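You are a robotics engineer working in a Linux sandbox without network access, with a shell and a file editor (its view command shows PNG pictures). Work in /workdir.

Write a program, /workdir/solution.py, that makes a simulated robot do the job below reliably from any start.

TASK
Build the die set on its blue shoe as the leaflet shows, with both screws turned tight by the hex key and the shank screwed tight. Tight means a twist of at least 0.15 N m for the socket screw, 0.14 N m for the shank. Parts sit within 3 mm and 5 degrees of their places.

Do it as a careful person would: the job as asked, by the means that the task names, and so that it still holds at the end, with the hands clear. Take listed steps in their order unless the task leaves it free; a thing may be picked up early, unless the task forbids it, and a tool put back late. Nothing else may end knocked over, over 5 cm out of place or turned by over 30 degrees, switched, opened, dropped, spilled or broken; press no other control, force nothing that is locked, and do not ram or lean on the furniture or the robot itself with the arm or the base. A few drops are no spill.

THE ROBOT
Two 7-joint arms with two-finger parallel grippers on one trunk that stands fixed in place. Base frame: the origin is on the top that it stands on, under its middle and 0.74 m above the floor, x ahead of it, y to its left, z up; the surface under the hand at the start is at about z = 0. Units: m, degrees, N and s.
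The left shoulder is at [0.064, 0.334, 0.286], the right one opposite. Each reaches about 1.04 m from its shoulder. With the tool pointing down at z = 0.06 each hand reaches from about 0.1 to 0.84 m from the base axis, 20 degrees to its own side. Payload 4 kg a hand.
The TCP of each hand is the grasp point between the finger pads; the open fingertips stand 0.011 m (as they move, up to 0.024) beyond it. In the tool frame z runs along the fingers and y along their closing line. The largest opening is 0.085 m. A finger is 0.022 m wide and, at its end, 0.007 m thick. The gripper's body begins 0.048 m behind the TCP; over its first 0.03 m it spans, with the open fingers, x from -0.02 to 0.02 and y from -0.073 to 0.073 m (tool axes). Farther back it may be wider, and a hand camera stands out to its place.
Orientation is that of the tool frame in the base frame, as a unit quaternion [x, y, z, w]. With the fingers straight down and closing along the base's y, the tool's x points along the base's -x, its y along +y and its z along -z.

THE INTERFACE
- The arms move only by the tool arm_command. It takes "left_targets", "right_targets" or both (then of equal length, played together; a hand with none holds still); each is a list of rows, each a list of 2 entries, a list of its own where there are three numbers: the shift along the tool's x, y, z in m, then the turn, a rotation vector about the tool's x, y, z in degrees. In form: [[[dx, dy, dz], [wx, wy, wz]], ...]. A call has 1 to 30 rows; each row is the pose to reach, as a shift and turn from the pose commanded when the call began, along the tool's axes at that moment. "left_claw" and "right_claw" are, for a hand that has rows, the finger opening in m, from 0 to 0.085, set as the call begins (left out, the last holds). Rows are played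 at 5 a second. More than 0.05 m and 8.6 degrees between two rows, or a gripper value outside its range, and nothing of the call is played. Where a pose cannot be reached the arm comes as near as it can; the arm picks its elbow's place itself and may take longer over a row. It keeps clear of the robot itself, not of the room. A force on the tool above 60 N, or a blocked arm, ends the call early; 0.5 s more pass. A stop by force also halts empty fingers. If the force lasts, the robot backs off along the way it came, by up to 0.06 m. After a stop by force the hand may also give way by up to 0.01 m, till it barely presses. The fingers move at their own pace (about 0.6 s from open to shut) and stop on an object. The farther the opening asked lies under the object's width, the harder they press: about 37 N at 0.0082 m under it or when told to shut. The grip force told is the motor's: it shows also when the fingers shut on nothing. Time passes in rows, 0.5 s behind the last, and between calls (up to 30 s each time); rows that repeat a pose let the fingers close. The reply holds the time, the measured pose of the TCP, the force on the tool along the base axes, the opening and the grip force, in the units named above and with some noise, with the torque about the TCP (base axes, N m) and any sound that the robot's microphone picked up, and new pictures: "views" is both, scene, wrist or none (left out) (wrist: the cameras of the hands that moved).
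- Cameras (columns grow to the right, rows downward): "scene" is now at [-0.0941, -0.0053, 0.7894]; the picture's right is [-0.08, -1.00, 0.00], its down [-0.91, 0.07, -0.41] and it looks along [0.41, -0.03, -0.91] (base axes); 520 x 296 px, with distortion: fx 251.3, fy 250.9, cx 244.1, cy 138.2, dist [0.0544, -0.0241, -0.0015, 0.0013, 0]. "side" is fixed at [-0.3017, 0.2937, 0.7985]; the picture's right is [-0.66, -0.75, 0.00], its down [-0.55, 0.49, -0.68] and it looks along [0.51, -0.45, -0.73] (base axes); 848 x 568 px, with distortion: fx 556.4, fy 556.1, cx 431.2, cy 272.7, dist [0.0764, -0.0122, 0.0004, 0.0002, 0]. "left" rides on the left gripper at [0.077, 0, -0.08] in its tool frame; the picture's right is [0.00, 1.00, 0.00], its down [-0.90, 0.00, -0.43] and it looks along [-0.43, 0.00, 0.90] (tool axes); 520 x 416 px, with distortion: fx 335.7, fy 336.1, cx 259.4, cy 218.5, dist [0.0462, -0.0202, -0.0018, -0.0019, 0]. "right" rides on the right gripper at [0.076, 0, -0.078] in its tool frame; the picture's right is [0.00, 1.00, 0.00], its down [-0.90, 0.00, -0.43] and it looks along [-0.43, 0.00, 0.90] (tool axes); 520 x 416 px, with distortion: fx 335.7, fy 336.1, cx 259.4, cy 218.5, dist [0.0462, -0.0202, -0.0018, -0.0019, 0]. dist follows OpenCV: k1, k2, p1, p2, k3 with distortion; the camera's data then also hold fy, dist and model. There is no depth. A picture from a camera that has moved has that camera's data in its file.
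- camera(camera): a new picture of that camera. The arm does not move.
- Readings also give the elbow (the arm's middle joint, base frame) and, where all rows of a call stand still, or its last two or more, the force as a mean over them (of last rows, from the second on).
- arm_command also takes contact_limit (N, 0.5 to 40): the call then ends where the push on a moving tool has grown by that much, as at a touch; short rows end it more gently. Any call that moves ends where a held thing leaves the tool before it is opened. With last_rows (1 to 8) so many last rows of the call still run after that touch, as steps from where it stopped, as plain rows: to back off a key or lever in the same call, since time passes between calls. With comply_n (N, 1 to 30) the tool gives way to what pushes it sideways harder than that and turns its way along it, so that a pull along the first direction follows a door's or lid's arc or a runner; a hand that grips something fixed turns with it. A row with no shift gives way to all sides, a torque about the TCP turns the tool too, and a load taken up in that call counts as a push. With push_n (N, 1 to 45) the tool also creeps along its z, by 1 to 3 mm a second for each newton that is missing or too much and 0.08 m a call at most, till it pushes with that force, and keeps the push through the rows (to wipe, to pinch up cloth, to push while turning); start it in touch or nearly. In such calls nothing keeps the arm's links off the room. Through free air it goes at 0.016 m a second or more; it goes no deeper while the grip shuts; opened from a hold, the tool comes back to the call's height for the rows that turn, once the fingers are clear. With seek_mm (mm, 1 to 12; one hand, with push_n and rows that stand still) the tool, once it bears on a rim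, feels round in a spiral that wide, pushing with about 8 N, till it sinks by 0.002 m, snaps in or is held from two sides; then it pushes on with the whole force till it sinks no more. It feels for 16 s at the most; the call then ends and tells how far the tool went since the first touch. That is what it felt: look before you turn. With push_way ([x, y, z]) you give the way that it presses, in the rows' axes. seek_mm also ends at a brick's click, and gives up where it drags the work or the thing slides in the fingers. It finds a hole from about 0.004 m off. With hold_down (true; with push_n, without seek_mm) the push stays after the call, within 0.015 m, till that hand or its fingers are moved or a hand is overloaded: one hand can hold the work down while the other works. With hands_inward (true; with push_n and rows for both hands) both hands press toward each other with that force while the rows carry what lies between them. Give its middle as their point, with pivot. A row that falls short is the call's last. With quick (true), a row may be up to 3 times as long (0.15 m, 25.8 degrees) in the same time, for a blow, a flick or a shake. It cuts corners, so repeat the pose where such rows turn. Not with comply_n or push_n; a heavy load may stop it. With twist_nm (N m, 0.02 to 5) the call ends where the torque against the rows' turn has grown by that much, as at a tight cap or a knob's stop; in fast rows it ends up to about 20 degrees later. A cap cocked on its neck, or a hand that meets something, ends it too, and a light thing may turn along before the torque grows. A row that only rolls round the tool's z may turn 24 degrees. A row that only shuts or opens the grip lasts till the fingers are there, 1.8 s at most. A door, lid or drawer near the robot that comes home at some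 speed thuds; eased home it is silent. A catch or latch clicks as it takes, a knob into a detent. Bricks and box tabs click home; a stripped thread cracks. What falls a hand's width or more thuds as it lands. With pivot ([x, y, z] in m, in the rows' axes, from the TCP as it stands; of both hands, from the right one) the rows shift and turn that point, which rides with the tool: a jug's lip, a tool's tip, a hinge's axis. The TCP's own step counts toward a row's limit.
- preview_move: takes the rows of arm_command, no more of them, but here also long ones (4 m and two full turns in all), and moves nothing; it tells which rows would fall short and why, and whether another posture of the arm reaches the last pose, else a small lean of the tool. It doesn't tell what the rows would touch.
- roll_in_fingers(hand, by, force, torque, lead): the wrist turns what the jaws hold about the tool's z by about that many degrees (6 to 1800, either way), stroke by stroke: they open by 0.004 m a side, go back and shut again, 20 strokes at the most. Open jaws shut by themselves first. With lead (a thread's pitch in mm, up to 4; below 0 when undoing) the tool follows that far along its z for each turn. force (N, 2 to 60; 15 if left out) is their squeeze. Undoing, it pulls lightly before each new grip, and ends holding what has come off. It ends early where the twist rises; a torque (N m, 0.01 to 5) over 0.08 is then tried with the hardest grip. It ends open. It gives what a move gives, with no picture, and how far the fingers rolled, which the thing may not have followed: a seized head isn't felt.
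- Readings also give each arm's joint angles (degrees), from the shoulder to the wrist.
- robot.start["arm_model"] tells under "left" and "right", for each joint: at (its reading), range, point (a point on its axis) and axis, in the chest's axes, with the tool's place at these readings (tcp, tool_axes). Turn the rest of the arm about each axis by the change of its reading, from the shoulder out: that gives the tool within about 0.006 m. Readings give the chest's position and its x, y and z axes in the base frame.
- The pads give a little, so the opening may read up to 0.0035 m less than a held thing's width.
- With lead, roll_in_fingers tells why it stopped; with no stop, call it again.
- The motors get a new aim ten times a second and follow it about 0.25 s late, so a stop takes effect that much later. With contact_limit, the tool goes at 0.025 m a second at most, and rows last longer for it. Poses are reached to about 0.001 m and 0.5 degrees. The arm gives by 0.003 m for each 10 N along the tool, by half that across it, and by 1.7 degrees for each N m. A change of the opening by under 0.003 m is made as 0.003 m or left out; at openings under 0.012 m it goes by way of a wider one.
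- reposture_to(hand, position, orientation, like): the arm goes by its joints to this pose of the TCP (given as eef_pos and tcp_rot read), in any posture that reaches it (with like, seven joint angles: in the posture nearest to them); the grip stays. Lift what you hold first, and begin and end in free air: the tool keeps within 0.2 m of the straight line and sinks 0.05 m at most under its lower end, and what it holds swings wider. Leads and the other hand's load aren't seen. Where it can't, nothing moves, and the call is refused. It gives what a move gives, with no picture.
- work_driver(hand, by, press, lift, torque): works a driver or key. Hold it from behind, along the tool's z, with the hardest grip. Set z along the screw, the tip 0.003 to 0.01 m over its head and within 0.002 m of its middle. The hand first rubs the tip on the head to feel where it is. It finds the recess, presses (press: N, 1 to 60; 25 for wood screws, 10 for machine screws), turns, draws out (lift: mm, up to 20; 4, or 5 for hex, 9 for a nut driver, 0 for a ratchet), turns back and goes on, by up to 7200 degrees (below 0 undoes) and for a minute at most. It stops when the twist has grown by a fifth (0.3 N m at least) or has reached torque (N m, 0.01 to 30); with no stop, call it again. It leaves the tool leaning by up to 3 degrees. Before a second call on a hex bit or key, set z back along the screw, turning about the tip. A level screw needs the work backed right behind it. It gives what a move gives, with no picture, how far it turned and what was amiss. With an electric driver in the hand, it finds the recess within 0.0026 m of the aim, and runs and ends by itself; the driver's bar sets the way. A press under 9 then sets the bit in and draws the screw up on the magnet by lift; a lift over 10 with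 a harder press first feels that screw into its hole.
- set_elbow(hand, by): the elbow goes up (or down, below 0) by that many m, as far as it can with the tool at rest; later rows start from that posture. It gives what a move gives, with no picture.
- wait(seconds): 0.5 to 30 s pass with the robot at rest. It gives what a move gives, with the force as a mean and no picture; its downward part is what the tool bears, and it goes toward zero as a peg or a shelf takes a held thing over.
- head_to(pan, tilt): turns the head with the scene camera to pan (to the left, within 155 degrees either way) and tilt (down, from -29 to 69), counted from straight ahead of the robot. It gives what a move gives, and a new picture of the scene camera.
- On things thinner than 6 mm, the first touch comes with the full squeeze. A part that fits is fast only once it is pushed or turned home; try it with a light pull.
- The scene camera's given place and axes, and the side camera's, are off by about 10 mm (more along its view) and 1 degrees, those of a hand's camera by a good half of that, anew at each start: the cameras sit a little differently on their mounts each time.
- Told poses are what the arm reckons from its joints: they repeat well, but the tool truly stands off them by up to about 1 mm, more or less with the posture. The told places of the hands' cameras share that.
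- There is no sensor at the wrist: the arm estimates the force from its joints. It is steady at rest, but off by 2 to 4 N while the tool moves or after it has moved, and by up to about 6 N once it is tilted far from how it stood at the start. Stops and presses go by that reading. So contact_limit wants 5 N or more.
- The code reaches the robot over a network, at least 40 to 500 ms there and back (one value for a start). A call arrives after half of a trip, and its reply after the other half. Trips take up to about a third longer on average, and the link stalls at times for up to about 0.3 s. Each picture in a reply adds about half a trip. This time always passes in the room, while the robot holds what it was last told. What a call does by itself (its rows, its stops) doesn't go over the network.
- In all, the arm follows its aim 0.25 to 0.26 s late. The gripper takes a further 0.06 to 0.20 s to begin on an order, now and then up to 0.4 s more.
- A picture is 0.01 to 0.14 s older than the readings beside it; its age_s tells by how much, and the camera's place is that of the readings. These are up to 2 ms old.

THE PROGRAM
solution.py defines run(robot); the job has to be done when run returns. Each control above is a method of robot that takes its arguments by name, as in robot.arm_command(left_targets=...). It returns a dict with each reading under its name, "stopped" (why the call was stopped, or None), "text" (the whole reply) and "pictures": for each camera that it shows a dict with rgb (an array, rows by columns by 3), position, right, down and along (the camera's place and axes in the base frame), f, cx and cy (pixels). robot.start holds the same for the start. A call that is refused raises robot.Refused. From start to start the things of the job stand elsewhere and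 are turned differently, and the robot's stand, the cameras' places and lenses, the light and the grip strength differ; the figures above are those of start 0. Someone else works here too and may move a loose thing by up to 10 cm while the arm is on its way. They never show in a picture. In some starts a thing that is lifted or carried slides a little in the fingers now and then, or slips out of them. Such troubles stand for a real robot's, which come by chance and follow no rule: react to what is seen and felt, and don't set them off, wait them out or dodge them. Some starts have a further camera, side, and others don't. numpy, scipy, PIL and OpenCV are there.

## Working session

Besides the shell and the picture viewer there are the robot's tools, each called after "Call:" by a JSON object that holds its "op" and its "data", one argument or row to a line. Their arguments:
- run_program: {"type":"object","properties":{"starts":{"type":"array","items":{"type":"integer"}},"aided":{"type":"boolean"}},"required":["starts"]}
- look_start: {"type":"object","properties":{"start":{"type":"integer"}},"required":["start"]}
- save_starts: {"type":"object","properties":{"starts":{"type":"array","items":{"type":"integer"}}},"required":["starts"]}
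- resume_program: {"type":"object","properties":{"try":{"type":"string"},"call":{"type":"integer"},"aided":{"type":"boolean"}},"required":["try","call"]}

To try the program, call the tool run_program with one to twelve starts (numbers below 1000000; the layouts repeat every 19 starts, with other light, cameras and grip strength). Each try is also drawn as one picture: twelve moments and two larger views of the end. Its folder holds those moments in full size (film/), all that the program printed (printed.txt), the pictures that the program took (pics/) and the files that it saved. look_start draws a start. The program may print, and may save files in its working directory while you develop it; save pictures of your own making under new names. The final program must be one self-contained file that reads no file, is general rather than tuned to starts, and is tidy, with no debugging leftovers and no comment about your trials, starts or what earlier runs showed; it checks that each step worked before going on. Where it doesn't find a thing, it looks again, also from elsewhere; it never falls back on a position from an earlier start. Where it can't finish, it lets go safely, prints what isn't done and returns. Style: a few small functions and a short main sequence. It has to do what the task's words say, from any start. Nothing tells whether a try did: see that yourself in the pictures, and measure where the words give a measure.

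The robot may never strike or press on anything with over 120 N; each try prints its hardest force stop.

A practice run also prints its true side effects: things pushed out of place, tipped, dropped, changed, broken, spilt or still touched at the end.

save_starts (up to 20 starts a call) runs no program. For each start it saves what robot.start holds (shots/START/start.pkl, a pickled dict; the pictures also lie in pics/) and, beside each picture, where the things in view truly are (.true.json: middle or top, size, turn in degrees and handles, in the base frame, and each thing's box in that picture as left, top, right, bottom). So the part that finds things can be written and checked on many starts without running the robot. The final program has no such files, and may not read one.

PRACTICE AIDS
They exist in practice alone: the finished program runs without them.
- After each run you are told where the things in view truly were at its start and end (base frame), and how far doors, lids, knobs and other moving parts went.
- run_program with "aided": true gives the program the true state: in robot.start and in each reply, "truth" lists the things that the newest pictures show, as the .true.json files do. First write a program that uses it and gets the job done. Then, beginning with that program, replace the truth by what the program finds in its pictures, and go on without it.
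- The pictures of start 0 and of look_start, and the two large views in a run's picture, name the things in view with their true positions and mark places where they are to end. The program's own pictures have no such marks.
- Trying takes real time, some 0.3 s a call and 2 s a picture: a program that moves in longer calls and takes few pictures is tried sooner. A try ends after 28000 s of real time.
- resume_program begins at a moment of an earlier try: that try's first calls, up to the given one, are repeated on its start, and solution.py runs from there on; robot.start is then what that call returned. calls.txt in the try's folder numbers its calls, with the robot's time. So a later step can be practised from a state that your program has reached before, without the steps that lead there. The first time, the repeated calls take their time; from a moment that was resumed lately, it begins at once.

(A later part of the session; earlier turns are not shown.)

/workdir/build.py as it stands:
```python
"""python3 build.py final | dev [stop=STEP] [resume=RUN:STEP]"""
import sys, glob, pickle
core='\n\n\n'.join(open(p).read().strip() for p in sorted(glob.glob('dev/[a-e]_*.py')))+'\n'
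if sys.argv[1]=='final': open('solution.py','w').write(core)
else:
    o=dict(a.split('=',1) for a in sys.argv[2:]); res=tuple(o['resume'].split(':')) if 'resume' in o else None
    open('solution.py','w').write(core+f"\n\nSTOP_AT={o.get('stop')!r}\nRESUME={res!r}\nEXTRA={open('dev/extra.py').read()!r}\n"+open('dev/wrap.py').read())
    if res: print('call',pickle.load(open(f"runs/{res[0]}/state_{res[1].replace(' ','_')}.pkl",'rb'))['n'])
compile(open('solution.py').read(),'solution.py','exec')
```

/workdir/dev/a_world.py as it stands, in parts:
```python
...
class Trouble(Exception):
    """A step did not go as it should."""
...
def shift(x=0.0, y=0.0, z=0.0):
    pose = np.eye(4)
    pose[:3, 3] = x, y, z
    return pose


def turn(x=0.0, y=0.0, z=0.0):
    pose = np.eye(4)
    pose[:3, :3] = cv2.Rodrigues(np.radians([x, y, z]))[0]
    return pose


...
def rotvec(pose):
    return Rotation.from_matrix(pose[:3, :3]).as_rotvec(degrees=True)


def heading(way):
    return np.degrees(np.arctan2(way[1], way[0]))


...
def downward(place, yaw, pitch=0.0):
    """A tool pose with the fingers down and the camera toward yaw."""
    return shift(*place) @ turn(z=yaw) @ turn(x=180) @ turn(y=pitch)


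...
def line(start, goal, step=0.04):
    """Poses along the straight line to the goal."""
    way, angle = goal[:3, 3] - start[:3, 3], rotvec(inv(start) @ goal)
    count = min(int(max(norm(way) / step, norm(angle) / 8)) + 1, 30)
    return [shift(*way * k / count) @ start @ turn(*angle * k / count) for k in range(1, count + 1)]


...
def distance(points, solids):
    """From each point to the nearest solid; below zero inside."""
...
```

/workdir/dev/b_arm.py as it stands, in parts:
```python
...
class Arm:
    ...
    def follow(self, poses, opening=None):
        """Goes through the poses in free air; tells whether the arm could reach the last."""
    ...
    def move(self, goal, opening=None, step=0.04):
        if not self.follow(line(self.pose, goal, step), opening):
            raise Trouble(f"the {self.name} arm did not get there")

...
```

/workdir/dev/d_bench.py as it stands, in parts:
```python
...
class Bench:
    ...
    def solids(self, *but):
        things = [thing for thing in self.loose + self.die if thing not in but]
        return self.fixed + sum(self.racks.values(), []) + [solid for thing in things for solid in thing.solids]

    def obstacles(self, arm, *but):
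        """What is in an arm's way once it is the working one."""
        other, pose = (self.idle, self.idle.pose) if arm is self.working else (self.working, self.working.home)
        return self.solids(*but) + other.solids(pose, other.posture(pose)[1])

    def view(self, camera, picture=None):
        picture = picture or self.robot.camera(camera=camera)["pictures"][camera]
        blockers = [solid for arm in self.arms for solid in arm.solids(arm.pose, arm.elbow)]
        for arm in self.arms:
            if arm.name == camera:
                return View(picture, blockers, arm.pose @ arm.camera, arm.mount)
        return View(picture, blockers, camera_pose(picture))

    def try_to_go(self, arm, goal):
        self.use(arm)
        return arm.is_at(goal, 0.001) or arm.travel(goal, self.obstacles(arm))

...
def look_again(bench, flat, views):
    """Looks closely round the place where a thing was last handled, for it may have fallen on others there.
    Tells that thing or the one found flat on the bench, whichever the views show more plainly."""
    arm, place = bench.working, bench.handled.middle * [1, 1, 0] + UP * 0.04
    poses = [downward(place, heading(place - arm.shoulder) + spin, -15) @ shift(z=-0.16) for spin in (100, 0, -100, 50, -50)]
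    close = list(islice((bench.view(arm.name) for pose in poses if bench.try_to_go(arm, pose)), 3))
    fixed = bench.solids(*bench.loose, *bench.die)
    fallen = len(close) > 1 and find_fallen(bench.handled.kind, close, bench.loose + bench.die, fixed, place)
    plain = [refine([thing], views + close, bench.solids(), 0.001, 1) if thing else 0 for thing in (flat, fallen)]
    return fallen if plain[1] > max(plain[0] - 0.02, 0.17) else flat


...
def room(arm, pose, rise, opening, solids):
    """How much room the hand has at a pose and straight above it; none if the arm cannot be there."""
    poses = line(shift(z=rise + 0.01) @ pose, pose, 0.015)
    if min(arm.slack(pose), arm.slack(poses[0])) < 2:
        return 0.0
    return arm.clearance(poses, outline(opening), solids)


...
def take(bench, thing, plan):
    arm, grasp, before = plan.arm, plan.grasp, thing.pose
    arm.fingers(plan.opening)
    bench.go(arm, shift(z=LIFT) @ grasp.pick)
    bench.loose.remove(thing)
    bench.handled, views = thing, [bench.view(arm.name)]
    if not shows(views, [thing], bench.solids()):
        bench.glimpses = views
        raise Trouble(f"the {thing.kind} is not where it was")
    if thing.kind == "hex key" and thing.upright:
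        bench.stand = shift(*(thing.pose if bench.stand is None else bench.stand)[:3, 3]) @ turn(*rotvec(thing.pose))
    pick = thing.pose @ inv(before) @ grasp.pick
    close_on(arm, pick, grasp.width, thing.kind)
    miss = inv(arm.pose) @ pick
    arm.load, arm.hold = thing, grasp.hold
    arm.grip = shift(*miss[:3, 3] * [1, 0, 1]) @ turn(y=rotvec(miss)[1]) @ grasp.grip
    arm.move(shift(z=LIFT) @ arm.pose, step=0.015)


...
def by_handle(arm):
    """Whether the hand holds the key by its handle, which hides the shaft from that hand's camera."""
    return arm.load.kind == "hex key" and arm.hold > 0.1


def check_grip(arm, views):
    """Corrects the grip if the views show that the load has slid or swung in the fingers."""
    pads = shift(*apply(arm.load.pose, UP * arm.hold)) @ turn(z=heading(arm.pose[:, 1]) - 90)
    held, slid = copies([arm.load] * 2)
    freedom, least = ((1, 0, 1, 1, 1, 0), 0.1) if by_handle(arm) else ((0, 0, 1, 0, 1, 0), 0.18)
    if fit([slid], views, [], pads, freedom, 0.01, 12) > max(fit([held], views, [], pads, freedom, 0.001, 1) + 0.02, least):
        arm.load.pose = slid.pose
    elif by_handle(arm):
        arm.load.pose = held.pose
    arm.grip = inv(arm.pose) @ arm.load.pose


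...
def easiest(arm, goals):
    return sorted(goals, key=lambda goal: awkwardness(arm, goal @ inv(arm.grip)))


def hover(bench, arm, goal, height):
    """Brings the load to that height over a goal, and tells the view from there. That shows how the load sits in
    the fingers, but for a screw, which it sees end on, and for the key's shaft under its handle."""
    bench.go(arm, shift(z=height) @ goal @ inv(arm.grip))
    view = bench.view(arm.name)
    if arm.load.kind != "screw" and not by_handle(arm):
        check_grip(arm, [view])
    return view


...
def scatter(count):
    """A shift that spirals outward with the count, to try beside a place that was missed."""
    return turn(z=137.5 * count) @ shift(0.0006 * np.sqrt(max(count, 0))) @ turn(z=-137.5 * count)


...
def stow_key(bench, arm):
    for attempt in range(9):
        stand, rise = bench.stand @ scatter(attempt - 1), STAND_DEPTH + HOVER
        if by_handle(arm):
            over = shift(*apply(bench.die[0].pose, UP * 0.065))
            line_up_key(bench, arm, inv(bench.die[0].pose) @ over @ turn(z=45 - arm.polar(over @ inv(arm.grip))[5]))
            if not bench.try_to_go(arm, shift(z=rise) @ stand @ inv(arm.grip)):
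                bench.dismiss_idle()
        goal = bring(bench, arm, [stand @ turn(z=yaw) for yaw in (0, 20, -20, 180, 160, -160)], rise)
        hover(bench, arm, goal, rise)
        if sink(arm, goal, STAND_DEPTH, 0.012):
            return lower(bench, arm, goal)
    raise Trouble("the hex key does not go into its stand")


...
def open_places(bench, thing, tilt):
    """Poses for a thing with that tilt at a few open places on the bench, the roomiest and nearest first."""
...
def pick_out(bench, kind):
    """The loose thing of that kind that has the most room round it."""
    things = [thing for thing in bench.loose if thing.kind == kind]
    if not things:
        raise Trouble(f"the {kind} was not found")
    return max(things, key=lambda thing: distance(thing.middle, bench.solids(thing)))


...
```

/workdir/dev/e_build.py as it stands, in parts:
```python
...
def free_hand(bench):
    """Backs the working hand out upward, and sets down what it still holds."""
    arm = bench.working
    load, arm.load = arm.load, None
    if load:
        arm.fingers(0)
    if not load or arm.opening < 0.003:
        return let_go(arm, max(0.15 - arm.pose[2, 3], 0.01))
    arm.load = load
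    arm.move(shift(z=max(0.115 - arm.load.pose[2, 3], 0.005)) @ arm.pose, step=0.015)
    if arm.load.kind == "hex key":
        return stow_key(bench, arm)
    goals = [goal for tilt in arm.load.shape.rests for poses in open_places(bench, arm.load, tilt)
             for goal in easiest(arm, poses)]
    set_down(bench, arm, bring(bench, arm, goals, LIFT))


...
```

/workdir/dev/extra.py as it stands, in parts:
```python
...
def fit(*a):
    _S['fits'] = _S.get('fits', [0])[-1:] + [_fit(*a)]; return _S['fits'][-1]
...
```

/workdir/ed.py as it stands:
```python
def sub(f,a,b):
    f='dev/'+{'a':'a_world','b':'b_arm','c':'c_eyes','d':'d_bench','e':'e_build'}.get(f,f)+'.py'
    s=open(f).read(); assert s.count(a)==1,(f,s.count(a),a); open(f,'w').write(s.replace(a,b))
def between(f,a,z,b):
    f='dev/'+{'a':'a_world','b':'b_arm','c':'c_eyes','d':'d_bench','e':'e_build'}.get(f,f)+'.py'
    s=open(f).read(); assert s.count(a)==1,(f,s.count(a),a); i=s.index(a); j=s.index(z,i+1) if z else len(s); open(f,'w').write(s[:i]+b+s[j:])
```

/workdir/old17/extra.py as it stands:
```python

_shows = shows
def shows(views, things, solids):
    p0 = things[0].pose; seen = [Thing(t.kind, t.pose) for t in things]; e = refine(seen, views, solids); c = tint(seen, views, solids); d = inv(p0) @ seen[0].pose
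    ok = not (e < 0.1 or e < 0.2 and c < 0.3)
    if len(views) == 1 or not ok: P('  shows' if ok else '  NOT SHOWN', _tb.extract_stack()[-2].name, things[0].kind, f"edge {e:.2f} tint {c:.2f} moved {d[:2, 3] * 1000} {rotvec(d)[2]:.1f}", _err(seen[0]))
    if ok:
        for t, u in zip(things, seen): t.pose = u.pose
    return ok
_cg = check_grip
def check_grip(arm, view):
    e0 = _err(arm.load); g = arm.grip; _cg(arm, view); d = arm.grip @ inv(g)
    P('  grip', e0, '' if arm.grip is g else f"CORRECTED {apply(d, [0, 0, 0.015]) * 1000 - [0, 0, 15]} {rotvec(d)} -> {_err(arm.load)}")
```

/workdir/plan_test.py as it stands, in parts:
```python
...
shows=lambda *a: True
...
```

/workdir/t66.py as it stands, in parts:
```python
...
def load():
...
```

```bash
cd /workdir; mkdir -p old24 && cp dev/[a-e]_*.py old24/; cat > p5.py <<'EOF'
from ed import *
sub('d','''    if not shows(views, [thing], bench.solids()):
        bench.glimpses = views
        raise Trouble(f"the {thing.kind} is not where it was")
    if thing.kind == "hex key" and thing.upright:
        bench.stand = shift(*(thing.pose if bench.stand is None else bench.stand)[:3, 3]) @ turn(*rotvec(thing.pose))
    pick = thing.pose @ inv(before) @ grasp.pick
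''','''    shown, pick = shows(views, [thing], bench.solids()), thing.pose @ inv(before) @ grasp.pick
    if not shown or room(arm, pick, LIFT, plan.opening, bench.obstacles(arm)) < -0.003:
        bench.glimpses = views
        raise Trouble(f"the {thing.kind} is not where it was")
    if thing.kind == "hex key" and thing.upright:
        place = (thing.pose if bench.stand is None else bench.stand)[:3, 3]
        bench.stand = shift(*place) @ turn(z=heading(thing.pose[:, 0]))
''')
sub('d','''    """The loose thing of that kind that has the most room round it."""''','''    """A loose thing of that kind: one that has fallen on others, or else the one with the most room round it."""''')
sub('d','''key=lambda thing: distance(thing.middle, bench.solids(thing)))''','''key=lambda thing: thing.perched + distance(thing.middle, bench.solids(thing)))''')
sub('d','''    freedom, least = ((1, 0, 1, 1, 1, 0), 0.1) if by_handle(arm) else ((0, 0, 1, 0, 1, 0), 0.18)
    if fit([slid], views, [], pads, freedom, 0.01, 12) > max(fit([held], views, [], pads, freedom, 0.001, 1) + 0.02, least):
''','''    freedom, gain, least = ((1, 0, 1, 1, 1, 0), 0.02, 0.1) if by_handle(arm) else ((0, 0, 1, 0, 1, 0), 0.06, 0.18)
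    far, near = fit([slid], views, [], pads, freedom, 0.01, 12), fit([held], views, [], pads, freedom, 0.001, 1)
    if far > max(near + gain, least):
''')
sub('d','''    the fingers, but for a screw, which it sees end on, and for the key's shaft under its handle."""''','''    the fingers, but for a screw or the key, which it sees end on or hidden."""''')
sub('d','''    if arm.load.kind != "screw" and not by_handle(arm):''','''    if arm.load.kind not in ("screw", "hex key"):''')
sub('d','''    for attempt in range(9):
        stand, rise = bench.stand @ scatter(attempt - 1), STAND_DEPTH + HOVER''','''    for attempt in range(6):
        stand, rise = bench.stand @ scatter(attempt * (1 if by_handle(arm) else 3) - 1), STAND_DEPTH + HOVER''')
sub('e','''    arm.move(shift(z=max(0.115 - arm.load.pose[2, 3], 0.005)) @ arm.pose, step=0.015)
    if arm.load.kind == "hex key":
        return stow_key(bench, arm)
    goals = [goal for tilt in arm.load.shape.rests for poses in open_places(bench, arm.load, tilt)
             for goal in easiest(arm, poses)]
''','''    arm.follow(line(arm.pose, shift(z=max(0.115 - load.pose[2, 3], 0.005)) @ arm.pose, 0.015))
    if by_handle(arm):
        return stow_key(bench, arm)
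    tilts = [tilt for tilt in load.shape.rests if tilt or load.kind != "hex key"]
    goals = [goal for tilt in tilts for poses in open_places(bench, load, tilt) for goal in easiest(arm, poses)]
''')
between('d','''    arm, place = bench.working, bench.handled.middle * [1, 1, 0] + UP * 0.04''','''    fixed = bench.solids(*bench.loose, *bench.die)''','''    place = bench.handled.middle * [1, 1, 0] + UP * 0.04
    posts = [(arm, downward(place, heading(place - arm.shoulder) + spin, -15) @ shift(z=-0.16))
             for arm in (bench.working, bench.idle) for spin in (100, 0, -100, 50, -50)]
    close = list(islice((bench.view(arm.name) for arm, pose in posts if bench.try_to_go(arm, pose)), 3))
''')
EOF
python3 p5.py; grep -n "scatter" dev/[a-e]_*.py; python3 build.py dev; (timeout 500 python3 plan_test.py 0 2 3 4 5 6 7 8 9 > /tmp/pt_a.txt 2>&1 &) ; timeout 500 python3 plan_test.py 1 10 11 12 17 > /tmp/pt_b.txt 2>&1; cat /tmp/pt_a.txt /tmp/pt_b.txt | cut -c1-600
```

```text
dev/c_eyes.py:298:# Each round of the search: how far the poses scatter (in pixels), how many are kept, and how many each one breeds.
dev/d_bench.py:436:def scatter(count):
dev/d_bench.py:452:        stand, rise = bench.stand @ scatter(attempt * (1 if by_handle(arm) else 3) - 1), STAND_DEPTH + HOVER
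dev/e_build.py:124:        goal, arm = aim_key(bench, head @ scatter(stroke - 16)), bench.working
0 25s 2162 rows 24 views, die blo l15>15, bush r0>0, strippe r-15>-15b5.0, screw r-40>46, screw l-10>-10b20.0, screw l-30>56, hex key r0>0, POST l pitch 65 d 0.20 slack 22, home, thin pi l15>15, thick p l15>15, spring l0>-0 r6.1, spring l0>0, top pla l0>0, punch l0>-0, shank l10>10, shank l-40>66, shank l0>0
2 19s 1931 rows 24 views, die blo r0>-0b5.0, bush l0>-0, strippe l15>15, screw l0>-0b10.0, screw l-30>56, screw r-20>66 r6.4, hex key r0>0, POST l pitch 65 d 0.20 slack 16, home, thin pi r0>-0, thick p r0>0, spring r0>-0, spring r0>-0, top pla r15>15, punch r0>-0, shank r0>-0, shank l-30>76, shank l0>0
3 21s 1892 rows 24 views, die blo l0>0b5.0, bush l0>-0, strippe l15>15, screw l-20>66, screw l0>0b5.0, screw l-30>56, hex key r0>-0, POST l pitch 65 d 0.20 slack 18, home, thin pi r0>0, thick p r0>0, spring r0>-0, spring r0>0, top pla r0>0, punch r0>0, shank r0>0, shank r-30>76, shank r0>0
4 25s 2184 rows 24 views, die blo r15>15, bush r0>-0, strippe l0>-0, screw r-40>46 r2.4, screw l0>0b10.0 r0.8, screw l-30>56, hex key r0>-0, POST l pitch 65 d 0.20 slack 16, home, thin pi r0>-0, thick p r0>0, spring r0>0, spring r-15>-15, top pla l0>0, punch l0>0, punch l-40>46, shank l0>0, shank r-40>66, shank l0>-0
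5 18s 1972 rows 24 views, die blo l15>15, bush r0>0, strippe r-15>-15 r6.3, screw r-30>56, screw r0>-0b10.0 r1.1, screw r-30>56, hex key r0>0, POST l pitch 65 d 0.20 slack 16, home, thin pi r0>-0, thick p r0>0, spring r15>15, spring r0>-0, top pla l0>-0, punch l0>-0, shank r-30>76, shank l0>-0
6 18s 2064 rows 24 views, die blo r15>15, bush r0>0, strippe r0>-0, screw l20>20b5.0, screw l-30>56, screw l-30>56 r5.9, hex key r0>0, POST l pitch 65 d 0.20 slack 16, home, thin pi r0>-0, thick p r0>0, spring r0>0, spring l0>0, top pla l0>-0, punch l0>-0, shank r0>-0, shank l-30>61, shank l0>-0
7 17s 1959 rows 24 views, die blo l0>-0b5.0, bush l0>-0, strippe l0>0, screw l10>10b5.0, screw l-30>56 r6.7, screw l-30>56 r1.0, hex key r0>0, POST l pitch 65 d 0.20 slack 20, home, thin pi r0>0, thick p r0>0, spring r0>0, spring r0>0, top pla r0>-0, punch r0>0, shank r0>-0b5.0, shank r-40>66, shank l0>-0
8 13s 1914 rows 24 views, die blo r0>-0, bush r15>15, strippe l0>0, screw l-20>66, screw l0>-0b5.0, screw l-30>56, hex key l0>0, POST r pitch 65 d 0.25 slack 23, home, thin pi l0>-0, thick p l0>-0, spring r15>15, spring l0>-0, top pla l0>-0, punch l0>0, shank l-30>76, shank l0>0
9 16s 1955 rows 24 views, die blo r0>0, bush r0>0, strippe r0>0, screw r-30>56, screw r-10>-10b5.0, screw r-20>66, hex key r0>0, POST l pitch 65 d 0.20 slack 18, home, thin pi l0>-0, thick p l0>-0, spring l0>0, spring r0>-0, top pla l0>-0, punch l0>-0, shank l0>-0b5.0, shank l-40>66, shank l0>0
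1 127s 2056 rows 21 views, die blo l0>0, bush l0>0 r6.8, strippe l15>15, screw l0>-0b15.0 r0.8, screw l-30>56, screw l40>40b15.0, screw l-30>56, hex key l0>0, POST r pitch -35 d 0.30 slack 21, home, thin pi l0>-0, thick p l0>0, spring r0>-0, spring l0>0, top pla l0>0, punch l0>-0, shank l0>0, shank l-30>76, shank l0>0
10 16s 2074 rows 24 views, die blo r0>-0, bush l0>0, strippe r0>0, screw l-30>56, screw l-10>-10b15.0, screw l-30>56 r2.3, hex key r0>0, POST l pitch 65 d 0.20 slack 15, home, thin pi r0>-0, thick p r0>0, spring l0>0, spring l0>0, top pla l0>0, punch l0>-0, shank l10>10, shank l-30>76, shank l0>-0
11 21s 1929 rows 24 views, die blo r0>-0, bush r0>-0, strippe r15>15, screw l0>0b5.0, screw l-30>56, screw l-20>66, hex key l0>0, POST r pitch 65 d 0.25 slack 23, home, thin pi l0>-0, thick p l0>-0, spring r40>40, spring r0>-0, top pla l0>0, punch l0>0, shank l-30>76, shank l0>-0
12 32s 2096 rows 24 views, die blo l0>0b5.0, bush r0>0, strippe r15>15b5.0, screw l10>10, screw l-30>56, screw l0>0b5.0 r3.9, screw r-30>56, hex key r0>0, POST l pitch 65 d 0.20 slack 20, home, thin pi r0>0, thick p r0>0, spring r0>-0, spring r0>0, top pla r0>0, punch r0>-0, shank r0>0b5.0, shank r-30>76, shank r0>-0
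17 13s 2023 rows 24 views, die blo r0>-0, bush l0>0, strippe r0>0, screw l-20>66, screw l10>10b15.0, screw r-30>56, hex key r0>0, POST l pitch 65 d 0.20 slack 14, home, thin pi r0>0, thick p r0>0, spring r15>15, spring r0>-0, top pla l15>15, punch l0>-0, shank r50>-56, shank r0>0
```

```bash
cd /workdir; python3 - <<'EOF'
from ed import *
sub('d','scatter(attempt * (1 if by_handle(arm) else 3) - 1)','scatter(2 * attempt - 1)')
EOF
python3 build.py dev; diff dev/extra.py dev/extra_plain.py && echo plain
```

```text
plain
```

Call:
{"op": "run_program", "data": {
  "starts": [55,63,64,65,66,67,68,69,70,73,76,77],
  "aided": true
}}

```text
start 55: the program ran to its end; ended at 1542 s after 714 calls; force stops 0; side effects: none; picture: runs/026_start55/film.png
truly, at the start (base frame, m): thin pillar middle [0.245, -0.109, 0.056], turned -90.0 degrees; thick pillar middle [0.245, -0.149, 0.056], turned -90.0 degrees; die block middle [0.109, 0.088, 0.008], turned 86.0 degrees; die bush middle [0.46, 0.245, 0.008], turned 36.0 degrees; stripper plate middle [0.186, 0.181, 0.006], turned -156.0 degrees; die spring middle [0.297, -0.098, 0.025], turned 139.0 degrees; die spring middle [0.193, 0.281, 0.025], turned -174.0 degrees; top plate middle [0.323, 0.452, 0.01], turned 149.0 degrees; punch middle [0.431, 0.004, 0.028], turned 56.0 degrees; socket screw middle [0.263, -0.271, 0.005], turned 19.0 degrees; socket screw middle [0.088, -0.219, 0.005], turned -174.0 degrees; shank middle [0.441, -0.061, 0.016], turned -35.0 degrees; hex key middle [0.36, -0.221, 0.063], turned -90.0 degrees; leaflet middle [0.611, 0.026, 0.133], turned -94.0 degrees; tool oil spray can middle [0.641, 0.498, 0.1], turned -93.0 degrees; die shoe middle [0.275, 0.05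, 0.021], turned -90.0 degrees
truly, at the end (base frame, m): thin pillar middle [0.276, 0.106, 0.053], turned -72.0 degrees; thick pillar middle [0.274, -0.006, 0.053], turned -72.0 degrees; die block middle [0.275, 0.05, 0.028], turned 89.0 degrees; die bush middle [0.275, 0.05, 0.028], turned -26.0 degrees; stripper plate middle [0.275, 0.05, 0.042], turned -91.0 degrees; die spring middle [0.273, -0.006, 0.045], turned 157.0 degrees; die spring middle [0.276, 0.106, 0.045], turned -177.0 degrees; top plate middle [0.275, 0.051, 0.08], turned -91.0 degrees; punch middle [0.275, 0.051, 0.072], turned 57.0 degrees; socket screw middle [0.261, 0.071, 0.033], turned -105.0 degrees; socket screw middle [0.288, 0.029, 0.033], turned 22.0 degrees; shank middle [0.275, 0.051, 0.109], turned 29.0 degrees

start 63: the program ran to its end; ended at 1647 s after 913 calls; force stops 0; side effects: none; picture: runs/026_start63/film.png
truly, at the start (base frame, m): thin pillar middle [0.295, -0.159, 0.056], turned -90.0 degrees; thick pillar middle [0.295, -0.199, 0.056], turned -90.0 degrees; die block middle [0.264, 0.298, 0.008], turned 22.0 degrees; die bush middle [0.206, 0.185, 0.008], turned 5.0 degrees; stripper plate middle [0.349, 0.202, 0.006], turned 39.0 degrees; die spring middle [0.206, 0.115, 0.025], turned -36.0 degrees; die spring middle [0.483, 0.182, 0.025], turned 147.0 degrees; top plate middle [0.438, 0.068, 0.01], turned 98.0 degrees; punch middle [0.329, -0.17, 0.028], turned 141.0 degrees; socket screw middle [0.228, -0.169, 0.005], turned 88.0 degrees; socket screw middle [0.148, -0.262, 0.005], turned 122.0 degrees; shank middle [0.455, -0.176, 0.018], turned 174.0 degrees; hex key middle [0.41, -0.271, 0.063], turned -90.0 degrees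; leaflet middle [0.631, -0.016, 0.133], turned -86.0 degrees; carton middle [0.691, -0.365, 0.025], turned -89.0 degrees; die shoe middle [0.325, 0.0, 0.021], turned -90.0 degrees
truly, at the end (base frame, m): thin pillar middle [0.326, 0.056, 0.053], turned -74.0 degrees; thick pillar middle [0.32, -0.056, 0.053], turned -74.0 degrees; die block middle [0.323, 0.0, 0.028], turned 87.0 degrees; die bush middle [0.324, 0.0, 0.028], turned -19.0 degrees; stripper plate middle [0.323, 0.0, 0.042], turned 87.0 degrees; die spring middle [0.326, 0.056, 0.045], turned -59.0 degrees; die spring middle [0.319, -0.056, 0.045], turned 86.0 degrees; top plate middle [0.323, 0.0, 0.08], turned -93.0 degrees; punch middle [0.323, 0.0, 0.072], turned 154.0 degrees; socket screw middle [0.31, 0.022, 0.033], turned 25.0 degrees; socket screw middle [0.336, -0.022, 0.033], turned 49.0 degrees; shank middle [0.323, 0.0, 0.109], turned 52.0 degrees

start 64: the program ran to its end; ended at 1621 s after 819 calls; force stops 0; side effects: none; picture: runs/026_start64/film.png
truly, at the start (base frame, m): thin pillar middle [0.295, -0.259, 0.056], turned -90.0 degrees; thick pillar middle [0.295, -0.299, 0.056], turned -90.0 degrees; die block middle [0.362, 0.285, 0.008], turned 71.0 degrees; die bush middle [0.21, -0.088, 0.008], turned 81.0 degrees; stripper plate middle [0.474, 0.176, 0.006], turned 129.0 degrees; die spring middle [0.5, -0.023, 0.025], turned -76.0 degrees; die spring middle [0.187, 0.162, 0.025], turned -41.0 degrees; top plate middle [0.343, 0.111, 0.01], turned -66.0 degrees; punch middle [0.416, -0.051, 0.028], turned 94.0 degrees; socket screw middle [0.351, -0.394, 0.005], turned -101.0 degrees; socket screw middle [0.182, -0.304, 0.005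], turned 83.0 degrees; shank middle [0.426, -0.165, 0.016], turned 134.0 degrees; leaflet middle [0.645, -0.121, 0.133], turned -93.0 degrees; hex key middle [0.41, -0.371, 0.063], turned -90.0 degrees; die shoe middle [0.325, -0.1, 0.021], turned -90.0 degrees
truly, at the end (base frame, m): thin pillar middle [0.332, -0.044, 0.053], turned -98.0 degrees; thick pillar middle [0.32, -0.156, 0.053], turned -57.0 degrees; die block middle [0.326, -0.1, 0.028], turned 84.0 degrees; die bush middle [0.327, -0.1, 0.028], turned 75.0 degrees; stripper plate middle [0.326, -0.1, 0.042], turned 84.0 degrees; die spring middle [0.32, -0.156, 0.045], turned -44.0 degrees; die spring middle [0.332, -0.044, 0.045], turned -67.0 degrees; top plate middle [0.326, -0.1, 0.08], turned -95.0 degrees; punch middle [0.326, -0.1, 0.072], turned 82.0 degrees; socket screw middle [0.314, -0.077, 0.033], turned 10.0 degrees; socket screw middle [0.338, -0.122, 0.033], turned -170.0 degrees; shank middle [0.326, -0.1, 0.109], turned -51.0 degrees; hex key middle [0.41, -0.371, 0.063], turned -90.0 degrees

start 65: the program ran to its end; ended at 1239 s after 689 calls; force stops 0; side effects: none; picture: runs/026_start65/film.png
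truly, at the start (base frame, m): thin pillar middle [0.295, -0.059, 0.056], turned -90.0 degrees; thick pillar middle [0.295, -0.099, 0.056], turned -90.0 degrees; die block middle [0.243, 0.231, 0.008], turned 74.0 degrees; die bush middle [0.248, 0.363, 0.008], turned -46.0 degrees; stripper plate middle [0.527, 0.308, 0.006], turned 60.0 degrees; die spring middle [0.481, 0.116, 0.025], turned 48.0 degrees; die spring middle [0.187, 0.299, 0.025], turned 5.0 degrees; top plate middle [0.357, 0.306, 0.01], turned 103.0 degrees; punch middle [0.429, 0.033, 0.028], turned 91.0 degrees; socket screw middle [0.202, -0.058, 0.005], turned 155.0 degrees; socket screw middle [0.206, -0.224, 0.005], turned 163.0 degrees; shank middle [0.45, -0.013, 0.016], turned -171.0 degrees; hex key middle [0.41, -0.171, 0.063], turned -90.0 degrees; die shoe middle [0.325, 0.1, 0.021], turned -90.0 degrees; tool oil spray can middle [0.691, 0.548, 0.1], turned -93.0 degrees; leaflet middle [0.652, 0.028, 0.133], turned -85.0 degrees
truly, at the end (base frame, m): thin pillar middle [0.325, 0.157, 0.053], turned -71.0 degrees; thick pillar middle [0.325, 0.045, 0.053], turned -72.0 degrees; die block middle [0.325, 0.101, 0.028], turned 89.0 degrees; die bush middle [0.325, 0.101, 0.028], turned -67.0 degrees; stripper plate middle [0.324, 0.1, 0.042], turned -91.0 degrees; die spring middle [0.325, 0.045, 0.045], turned 8.0 degrees; die spring middle [0.325, 0.158, 0.045], turned -16.0 degrees; top plate middle [0.325, 0.101, 0.08], turned -89.0 degrees; punch middle [0.325, 0.101, 0.072], turned 91.0 degrees; socket screw middle [0.311, 0.122, 0.033], turned -1.0 degrees; socket screw middle [0.338, 0.079, 0.033], turned 25.0 degrees; shank middle [0.325, 0.101, 0.109], turned 177.0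 degrees

start 66: the program ran to its end; ended at 2039 s after 1225 calls; force stops 0; side effects: none; picture: runs/026_start66/film.png
truly, at the start (base frame, m): thin pillar middle [0.245, -0.209, 0.056], turned -90.0 degrees; thick pillar middle [0.245, -0.249, 0.056], turned -90.0 degrees; die block middle [0.226, 0.253, 0.008], turned 129.0 degrees; die bush middle [0.306, -0.178, 0.008], turned -106.0 degrees; stripper plate middle [0.399, 0.069, 0.006], turned 10.0 degrees; die spring middle [0.464, -0.194, 0.025], turned 24.0 degrees; die spring middle [0.282, 0.138, 0.025], turned 46.0 degrees; top plate middle [0.407, 0.287, 0.01], turned 54.0 degrees; punch middle [0.4, -0.14, 0.028], turned 35.0 degrees; socket screw middle [0.276, -0.351, 0.005], turned -21.0 degrees; socket screw middle [0.178, -0.181, 0.005], turned -158.0 degrees; shank middle [0.463, -0.059, 0.016], turned 51.0 degrees; leaflet middle [0.609, 0.006, 0.133], turned -91.0 degrees; hex key middle [0.36, -0.321, 0.063], turned -90.0 degrees; carton middle [0.641, -0.415, 0.025], turned -89.0 degrees; paste tin middle [0.641, -0.522, 0.023], turned -93.0 degrees
truly, at the end (base frame, m): thin pillar middle [0.278, 0.006, 0.053], turned -70.0 degrees; thick pillar middle [0.273, -0.106, 0.053], turned -76.0 degrees; die block middle [0.275, -0.05, 0.028], turned 87.0 degrees; die bush middle [0.275, -0.049, 0.028], turned -91.0 degrees; stripper plate middle [0.275, -0.05, 0.042], turned 87.0 degrees; die spring middle [0.273, -0.106, 0.045], turned 59.0 degrees; die spring middle [0.279, 0.007, 0.045], turned 21.0 degrees; top plate middle [0.275, -0.05, 0.08], turned -92.0 degrees; punch middle [0.275, -0.05, 0.072], turned 33.0 degrees; socket screw middle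 [0.262, -0.028, 0.033], turned 160.0 degrees; socket screw middle [0.288, -0.071, 0.033], turned 87.0 degrees; shank middle [0.275, -0.05, 0.109], turned -47.0 degrees

start 67: the program ran to its end; ended at 1301 s after 712 calls; force stops 0; side effects: none; picture: runs/026_start67/film.png
truly, at the start (base frame, m): thin pillar middle [0.295, -0.109, 0.056], turned -90.0 degrees; thick pillar middle [0.295, -0.149, 0.056], turned -90.0 degrees; die block middle [0.464, 0.124, 0.008], turned -145.0 degrees; die bush middle [0.393, 0.263, 0.008], turned 157.0 degrees; stripper plate middle [0.316, 0.191, 0.006], turned -176.0 degrees; die spring middle [0.446, 0.219, 0.025], turned 174.0 degrees; die spring middle [0.438, 0.324, 0.025], turned -168.0 degrees; top plate middle [0.382, 0.441, 0.01], turned -105.0 degrees; punch middle [0.163, -0.119, 0.028], turned -120.0 degrees; socket screw middle [0.347, -0.213, 0.005], turned -51.0 degrees; socket screw middle [0.228, -0.177, 0.005], turned 53.0 degrees; shank middle [0.488, -0.125, 0.016], turned -16.0 degrees; hex key middle [0.41, -0.221, 0.063], turned -90.0 degrees; die shoe middle [0.325, 0.05, 0.021], turned -90.0 degrees; leaflet middle [0.636, 0.14, 0.133], turned -92.0 degrees; tool oil spray can middle [0.691, 0.498, 0.1], turned -93.0 degrees
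truly, at the end (base frame, m): thin pillar middle [0.326, 0.106, 0.053], turned -71.0 degrees; thick pillar middle [0.324, -0.006, 0.053], turned -90.0 degrees; die block middle [0.325, 0.05, 0.028], turned -90.0 degrees; die bush middle [0.325, 0.05, 0.028], turned 95.0 degrees; stripper plate middle [0.325, 0.05, 0.042], turned -90.0 degrees; die spring middle [0.325, 0.106, 0.045], turned 133.0 degrees; die spring middle [0.324, -0.006, 0.045], turned 130.0 degrees; top plate middle [0.325, 0.05, 0.08], turned -92.0 degrees; punch middle [0.325, 0.05, 0.072], turned -102.0 degrees; socket screw middle [0.311, 0.071, 0.033], turned -148.0 degrees; socket screw middle [0.339, 0.029, 0.033], turned 48.0 degrees; shank middle [0.325, 0.05, 0.109], turned -110.0 degrees

start 68: the program ran to its end; ended at 1282 s after 700 calls; force stops 0; side effects: none; picture: runs/026_start68/film.png
truly, at the start (base frame, m): thin pillar middle [0.295, -0.059, 0.056], turned -90.0 degrees; thick pillar middle [0.295, -0.099, 0.056], turned -90.0 degrees; die block middle [0.221, 0.124, 0.008], turned 29.0 degrees; die bush middle [0.251, 0.003, 0.008], turned -64.0 degrees; stripper plate middle [0.319, 0.32, 0.006], turned -71.0 degrees; die spring middle [0.305, 0.234, 0.025], turned -23.0 degrees; top plate middle [0.447, 0.356, 0.01], turned -55.0 degrees; punch middle [0.393, 0.199, 0.028], turned 55.0 degrees; socket screw middle [0.185, -0.218, 0.005], turned -2.0 degrees; socket screw middle [0.214, -0.114, 0.005], turned 86.0 degrees; shank middle [0.472, 0.001, 0.016], turned 111.0 degrees; hex key middle [0.41, -0.171, 0.063], turned -90.0 degrees; die shoe middle [0.325, 0.1, 0.021], turned -90.0 degrees; carton middle [0.691, -0.265, 0.025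], turned -89.0 degrees; leaflet middle [0.649, 0.027, 0.133], turned -97.0 degrees; paste tin middle [0.691, -0.372, 0.023], turned -93.0 degrees
truly, at the end (base frame, m): thin pillar middle [0.326, 0.156, 0.053], turned -72.0 degrees; thick pillar middle [0.322, 0.044, 0.053], turned -71.0 degrees; die block middle [0.324, 0.1, 0.028], turned 89.0 degrees; die bush middle [0.324, 0.1, 0.028], turned -63.0 degrees; stripper plate middle [0.324, 0.1, 0.042], turned -91.0 degrees; die spring middle [0.327, 0.157, 0.045], turned 7.0 degrees; die spring middle [0.322, 0.044, 0.045], turned -22.0 degrees; top plate middle [0.324, 0.1, 0.08], turned -93.0 degrees; punch middle [0.324, 0.1, 0.072], turned 40.0 degrees; socket screw middle [0.338, 0.078, 0.033], turned 64.0 degrees; socket screw middle [0.31, 0.121, 0.033], turned 19.0 degrees; shank middle [0.324, 0.1, 0.109], turned 97.0 degrees

start 69: the program ran to its end; ended at 2017 s after 1068 calls; force stops 0; side effects: none; picture: runs/026_start69/film.png
truly, at the start (base frame, m): thin pillar middle [0.295, -0.259, 0.056], turned -90.0 degrees; thick pillar middle [0.295, -0.299, 0.056], turned -90.0 degrees; die block middle [0.181, -0.082, 0.008], turned -152.0 degrees; die bush middle [0.218, 0.228, 0.008], turned -39.0 degrees; stripper plate middle [0.303, 0.267, 0.006], turned 148.0 degrees; die spring middle [0.396, 0.02, 0.025], turned 12.0 degrees; die spring middle [0.418, -0.071, 0.025], turned -106.0 degrees; top plate middle [0.269, 0.121, 0.01], turned 6.0 degrees; punch middle [0.435, 0.103, 0.028], turned -140.0 degrees; socket screw middle [0.319, -0.204, 0.005], turned -129.0 degrees; socket screw middle [0.233, -0.228, 0.005], turned 97.0 degrees; shank middle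 [0.437, -0.141, 0.016], turned -48.0 degrees; hex key middle [0.41, -0.371, 0.063], turned -90.0 degrees; leaflet middle [0.654, -0.121, 0.133], turned -92.0 degrees; die shoe middle [0.325, -0.1, 0.021], turned -90.0 degrees; tool oil spray can middle [0.691, 0.348, 0.1], turned -93.0 degrees
truly, at the end (base frame, m): thin pillar middle [0.327, -0.045, 0.053], turned -93.0 degrees; thick pillar middle [0.324, -0.157, 0.053], turned -71.0 degrees; die block middle [0.326, -0.1, 0.028], turned -92.0 degrees; die bush middle [0.326, -0.1, 0.028], turned -81.0 degrees; stripper plate middle [0.326, -0.1, 0.042], turned 88.0 degrees; die spring middle [0.329, -0.046, 0.045], turned -12.0 degrees; die spring middle [0.323, -0.157, 0.045], turned -128.0 degrees; top plate middle [0.325, -0.101, 0.08], turned -91.0 degrees; punch middle [0.325, -0.101, 0.072], turned -157.0 degrees; socket screw middle [0.312, -0.079, 0.033], turned -42.0 degrees; socket screw middle [0.339, -0.122, 0.033], turned 130.0 degrees; shank middle [0.325, -0.101, 0.109], turned 58.0 degrees; hex key middle [0.41, -0.371, 0.063], turned -90.0 degrees

start 70: the program ran to its end; ended at 1352 s after 706 calls; force stops 0; side effects: none; picture: runs/026_start70/film.png
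truly, at the start (base frame, m): thin pillar middle [0.295, -0.109, 0.056], turned -90.0 degrees; thick pillar middle [0.295, -0.149, 0.056], turned -90.0 degrees; die block middle [0.287, 0.275, 0.008], turned -70.0 degrees; die bush middle [0.444, 0.094, 0.008], turned -110.0 degrees; stripper plate middle [0.428, 0.172, 0.006], turned -113.0 degrees; die spring middle [0.108, 0.192, 0.025], turned -129.0 degrees; die spring middle [0.438, 0.386, 0.025], turned -80.0 degrees; top plate middle [0.524, 0.401, 0.01], turned -93.0 degrees; punch middle [0.506, -0.081, 0.028], turned -137.0 degrees; socket screw middle [0.354, -0.101, 0.005], turned -37.0 degrees; socket screw middle [0.19, -0.117, 0.005], turned 165.0 degrees; shank middle [0.469, -0.017, 0.016], turned -103.0 degrees; hex key middle [0.41, -0.221, 0.063], turned -90.0 degrees; die shoe middle [0.325, 0.05, 0.021], turned -90.0 degrees; tool oil spray can middle [0.691, 0.498, 0.1], turned -93.0 degrees; leaflet middle [0.646, 0.036, 0.133], turned -91.0 degrees
truly, at the end (base frame, m): thin pillar middle [0.326, 0.106, 0.053], turned -71.0 degrees; thick pillar middle [0.322, -0.006, 0.053], turned -91.0 degrees; die block middle [0.325, 0.05, 0.028], turned -91.0 degrees; die bush middle [0.325, 0.05, 0.028], turned -91.0 degrees; stripper plate middle [0.324, 0.05, 0.042], turned -90.0 degrees; die spring middle [0.326, 0.106, 0.045], turned -130.0 degrees; die spring middle [0.323, -0.006, 0.045], turned -161.0 degrees; top plate middle [0.324, 0.051, 0.08], turned -93.0 degrees; punch middle [0.324, 0.05, 0.072], turned -141.0 degrees; socket screw middle [0.311, 0.071, 0.033], turned 166.0 degrees; socket screw middle [0.338, 0.028, 0.033], turned -152.0 degrees; shank middle [0.324, 0.051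, 0.109], turned 49.0 degrees

start 73: the program ran to its end; ended at 1500 s after 727 calls; force stops 0; side effects: none; picture: runs/026_start73/film.png
truly, at the start (base frame, m): thin pillar middle [0.295, -0.159, 0.056], turned -90.0 degrees; thick pillar middle [0.295, -0.199, 0.056], turned -90.0 degrees; die block middle [0.165, 0.238, 0.008], turned -77.0 degrees; die bush middle [0.179, -0.047, 0.008], turned 130.0 degrees; stripper plate middle [0.461, 0.353, 0.006], turned 160.0 degrees; die spring middle [0.343, -0.118, 0.025], turned 118.0 degrees; die spring middle [0.17, 0.32, 0.025], turned -37.0 degrees; top plate middle [0.378, 0.197, 0.01], turned -167.0 degrees; punch middle [0.188, -0.288, 0.028], turned 113.0 degrees; socket screw middle [0.237, -0.159, 0.005], turned 86.0 degrees; socket screw middle [0.338, -0.251, 0.005], turned -39.0 degrees; shank middle [0.474, 0.084, 0.016], turned -11.0 degrees; hex key middle [0.41, -0.271, 0.063], turned -90.0 degrees; leaflet middle [0.627, -0.043, 0.133], turned -91.0 degrees; die shoe middle [0.325, 0.0, 0.021], turned -90.0 degrees; carton middle [0.691, -0.365, 0.025], turned -89.0 degrees
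truly, at the end (base frame, m): thin pillar middle [0.327, 0.056, 0.053], turned -72.0 degrees; thick pillar middle [0.322, -0.056, 0.053], turned -73.0 degrees; die block middle [0.325, 0.0, 0.028], turned -91.0 degrees; die bush middle [0.325, 0.001, 0.028], turned 129.0 degrees; stripper plate middle [0.324, 0.0, 0.042], turned 89.0 degrees; die spring middle [0.322, -0.056, 0.045], turned 135.0 degrees; die spring middle [0.326, 0.056, 0.045], turned -40.0 degrees; top plate middle [0.324, 0.0, 0.08], turned -93.0 degrees; punch middle [0.324, 0.0, 0.072], turned 140.0 degrees; socket screw middle [0.338, -0.021, 0.033], turned -57.0 degrees; socket screw middle [0.311, 0.021, 0.033], turned -59.0 degrees; shank middle [0.324, 0.0, 0.109], turned 67.0 degrees

start 76: the program ran to its end; ended at 1451 s after 724 calls; force stops 0; side effects: none; picture: runs/026_start76/film.png
truly, at the start (base frame, m): thin pillar middle [0.245, -0.309, 0.056], turned -90.0 degrees; thick pillar middle [0.245, -0.349, 0.056], turned -90.0 degrees; die block middle [0.079, -0.192, 0.008], turned 99.0 degrees; die bush middle [0.136, 0.149, 0.008], turned 154.0 degrees; stripper plate middle [0.072, 0.224, 0.006], turned -122.0 degrees; die spring middle [0.478, 0.131, 0.025], turned -79.0 degrees; die spring middle [0.364, -0.039, 0.025], turned -108.0 degrees; top plate middle [0.24, 0.028, 0.01], turned -167.0 degrees; punch middle [0.171, -0.19, 0.028], turned -22.0 degrees; socket screw middle [0.198, -0.371, 0.005], turned -64.0 degrees; socket screw middle [0.302, -0.476, 0.005], turned 0.0 degrees; shank middle [0.403, -0.236, 0.016], turned 128.0 degrees; hex key middle [0.36, -0.421, 0.063], turned -90.0 degrees; leaflet middle [0.591, -0.153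, 0.133], turned -86.0 degrees; carton middle [0.641, -0.515, 0.025], turned -89.0 degrees; paste tin middle [0.641, -0.622, 0.023], turned -93.0 degrees
truly, at the end (base frame, m): thin pillar middle [0.275, -0.094, 0.053], turned -70.0 degrees; thick pillar middle [0.276, -0.206, 0.053], turned -89.0 degrees; die block middle [0.275, -0.15, 0.028], turned 90.0 degrees; die bush middle [0.276, -0.15, 0.028], turned 113.0 degrees; stripper plate middle [0.275, -0.15, 0.042], turned -90.0 degrees; die spring middle [0.274, -0.093, 0.045], turned -117.0 degrees; die spring middle [0.276, -0.206, 0.045], turned -127.0 degrees; top plate middle [0.276, -0.15, 0.08], turned -89.0 degrees; punch middle [0.276, -0.15, 0.072], turned -27.0 degrees; socket screw middle [0.261, -0.129, 0.033], turned 15.0 degrees; socket screw middle [0.289, -0.171, 0.033], turned -84.0 degrees; shank middle [0.276, -0.15, 0.109], turned -11.0 degrees; hex key middle [0.36, -0.42, 0.063], turned -90.0 degrees

start 77: the program ran to its end; ended at 862 s after 597 calls; force stops 0; side effects: none; picture: runs/026_start77/film.png
truly, at the start (base frame, m): thin pillar middle [0.096, -0.038, 0.056], turned -135.0 degrees; thick pillar middle [0.068, -0.066, 0.056], turned -135.0 degrees; die block middle [0.422, 0.13, 0.008], turned 126.0 degrees; die bush middle [0.365, 0.068, 0.008], turned -43.0 degrees; stripper plate middle [0.287, 0.374, 0.006], turned -54.0 degrees; die spring middle [0.485, 0.23, 0.025], turned -168.0 degrees; die spring middle [0.161, 0.257, 0.025], turned 140.0 degrees; top plate middle [0.359, 0.215, 0.01], turned -136.0 degrees; punch middle [0.326, 0.032, 0.028], turned -5.0 degrees; socket screw middle [0.083, -0.118, 0.005], turned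 155.0 degrees; socket screw middle [-0.033, -0.125, 0.005], turned 131.0 degrees; shank middle [0.21, -0.169, 0.016], turned -1.0 degrees; leaflet middle [0.411, -0.228, 0.133], turned -139.0 degrees; die shoe middle [0.23, 0.053, 0.021], turned -135.0 degrees; hex key middle [0.098, -0.199, 0.063], turned -135.0 degrees; tool oil spray can middle [0.805, 0.112, 0.1], turned -138.0 degrees
truly, at the end (base frame, m): thin pillar middle [0.096, -0.038, 0.056], turned -135.0 degrees; thick pillar middle [0.068, -0.066, 0.056], turned -135.0 degrees; die block middle [0.23, 0.053, 0.028], turned 45.0 degrees; die bush middle [0.23, 0.053, 0.028], turned -64.0 degrees; stripper plate middle [0.23, 0.053, 0.042], turned 45.0 degrees; die spring middle [0.485, 0.23, 0.025], turned -168.0 degrees; die spring middle [0.161, 0.257, 0.025], turned 140.0 degrees; top plate middle [0.359, 0.215, 0.01], turned -136.0 degrees; punch middle [0.326, 0.032, 0.028], turned -5.0 degrees; socket screw middle [0.225, 0.028, 0.04], turned 34.0 degrees; socket screw middle [0.235, 0.078, 0.04], turned -5.0 degrees; shank middle [0.21, -0.169, 0.016], turned -1.0 degrees; leaflet middle [0.411, -0.228, 0.133], turned -139.0 degrees; hex key middle [0.098, -0.199, 0.063], turned -135.0 degrees; carton middle [0.231, -0.464, 0.025], turned -134.0 degrees; die shoe middle [0.23, 0.053, 0.021], turned -135.0 degrees
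Stopped because the hex key cannot be reached. Not done: tightening the screws, thin pillar, thick pillar, first spring, second spring, top plate, punch, shank, screwing the shank tight.
```

```bash
cd /workdir; for d in runs/026_*; do echo "## $d"; grep -E "TROUBLE|REFUSED|Trace" $d/log.txt | cut -c1-140; done; echo; grep -n -A40 "== tightening" runs/026_start77/log.txt | cut -c1-330
```

```text
## runs/026_start55
## runs/026_start63
[614 1102s] TROUBLE the spring slipped out of the fingers
[783 1366s] TROUBLE the shank slipped out of the fingers
## runs/026_start64
[677 1286s] TROUBLE the shank slipped out of the fingers
## runs/026_start65
## runs/026_start66
[786 1329s] TROUBLE the hex key slipped out of the fingers
[877 1463s] TROUBLE the thin pillar slipped out of the fingers
[1036 1686s] TROUBLE the top plate is not where it was
## runs/026_start67
## runs/026_start68
## runs/026_start69
[525 1004s] REFUSED arm_command row 1 steps farther than a row can; nothing moved
[862 1594s] TROUBLE the spring slipped out of the fingers
## runs/026_start70
## runs/026_start73
## runs/026_start76
## runs/026_start77
[163 270s] TROUBLE the screw is not where it was
[280 479s] TROUBLE the hex key cannot be reached
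[334 549s] TROUBLE the hex key cannot be reached
[385 608s] TROUBLE the hex key cannot be reached
[435 669s] TROUBLE the hex key cannot be reached
[487 731s] TROUBLE the hex key cannot be reached
[542 796s] TROUBLE the hex key cannot be reached
[593 858s] TROUBLE the hex key cannot be reached
[593 858s] TROUBLE the hex key cannot be reached

70:[280 479s] == tightening the screws
71-[280 479s]  choose hex key 1.8s None
72-[280 479s] TROUBLE the hex key cannot be reached
73-[331 536s] stock: missing [] 14 views 7s shoe [230.4  53.3]; hex key [  98.8 -198.5]; spring [484.8 230.6]; spring [160.9 256.9]; top plate [359.4 216. ]; thick pillar [ 68.4 -66.4]; thin pillar [ 97. -38.]; shank [ 210.8 -169. ] L; punch [326.6  32.1]
74-[334 549s]  choose hex key 1.0s None
75-[334 549s] TROUBLE the hex key cannot be reached
76-[383 597s] stock: missing [] 14 views 7s shoe [230.4  53.6]; hex key [  98.6 -198.5]; spring [484.8 230.6]; spring [161.4 257.1]; top plate [359.6 216.2]; thick pillar [ 68.6 -66. ]; thin pillar [ 97.  -37.7]; shank [ 211.1 -168.7] L; punch [326.1  32. ]
77-[385 608s]  choose hex key 1.0s None
78-[385 608s] TROUBLE the hex key cannot be reached
79-[433 655s] stock: missing [] 14 views 9s shoe [230.4  54.1]; hex key [  98.2 -198.5]; spring [484.6 230.6]; spring [161.5 257.2]; top plate [359.6 216.4]; thick pillar [ 68.5 -66.1]; thin pillar [ 96.6 -38. ]; shank [ 210.6 -168.5] L; punch [326.1  32.3]
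80-[435 669s]  choose hex key 1.2s None
81-[435 669s] TROUBLE the hex key cannot be reached
82-[484 717s] stock: missing [] 14 views 8s shoe [230.4  53.3]; hex key [  98.7 -198.5]; spring [484.8 230.6]; spring [161.4 256.9]; top plate [359.6 216.2]; thick pillar [ 68.7 -66.2]; thin pillar [ 97.2 -38. ]; shank [ 211.2 -168.7] L; punch [326.1  32. ]
83-[487 731s]  choose hex key 1.5s None
84-[487 731s] TROUBLE the hex key cannot be reached
85-[539 781s] stock: missing [] 14 views 9s shoe [230.4  53.9]; hex key [  98.5 -198.6]; spring [484.6 230.9]; spring [161.2 257.1]; top plate [359.1 216.4]; thick pillar [ 68.7 -66.2]; thin pillar [ 96.9 -38. ]; shank [ 210.8 -168.7] L; punch [325.8  32.2]
86-[542 796s]  choose hex key 1.2s None
87-[542 796s] TROUBLE the hex key cannot be reached
88-[591 844s] stock: missing [] 14 views 9s shoe [230.4  53.3]; hex key [  98.5 -198.4]; spring [485.  230.4]; spring [161.2 256.9]; top plate [359.9 216.2]; thick pillar [ 68.3 -66.4]; thin pillar [ 96.7 -38.2]; shank [ 210.9 -168.7] L; punch [325.9  31.5]
89-[593 858s]  choose hex key 1.2s None
90-[593 858s] TROUBLE the hex key cannot be reached
91-[593 858s] TROUBLE the hex key cannot be reached
92-[597 862s] END
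```

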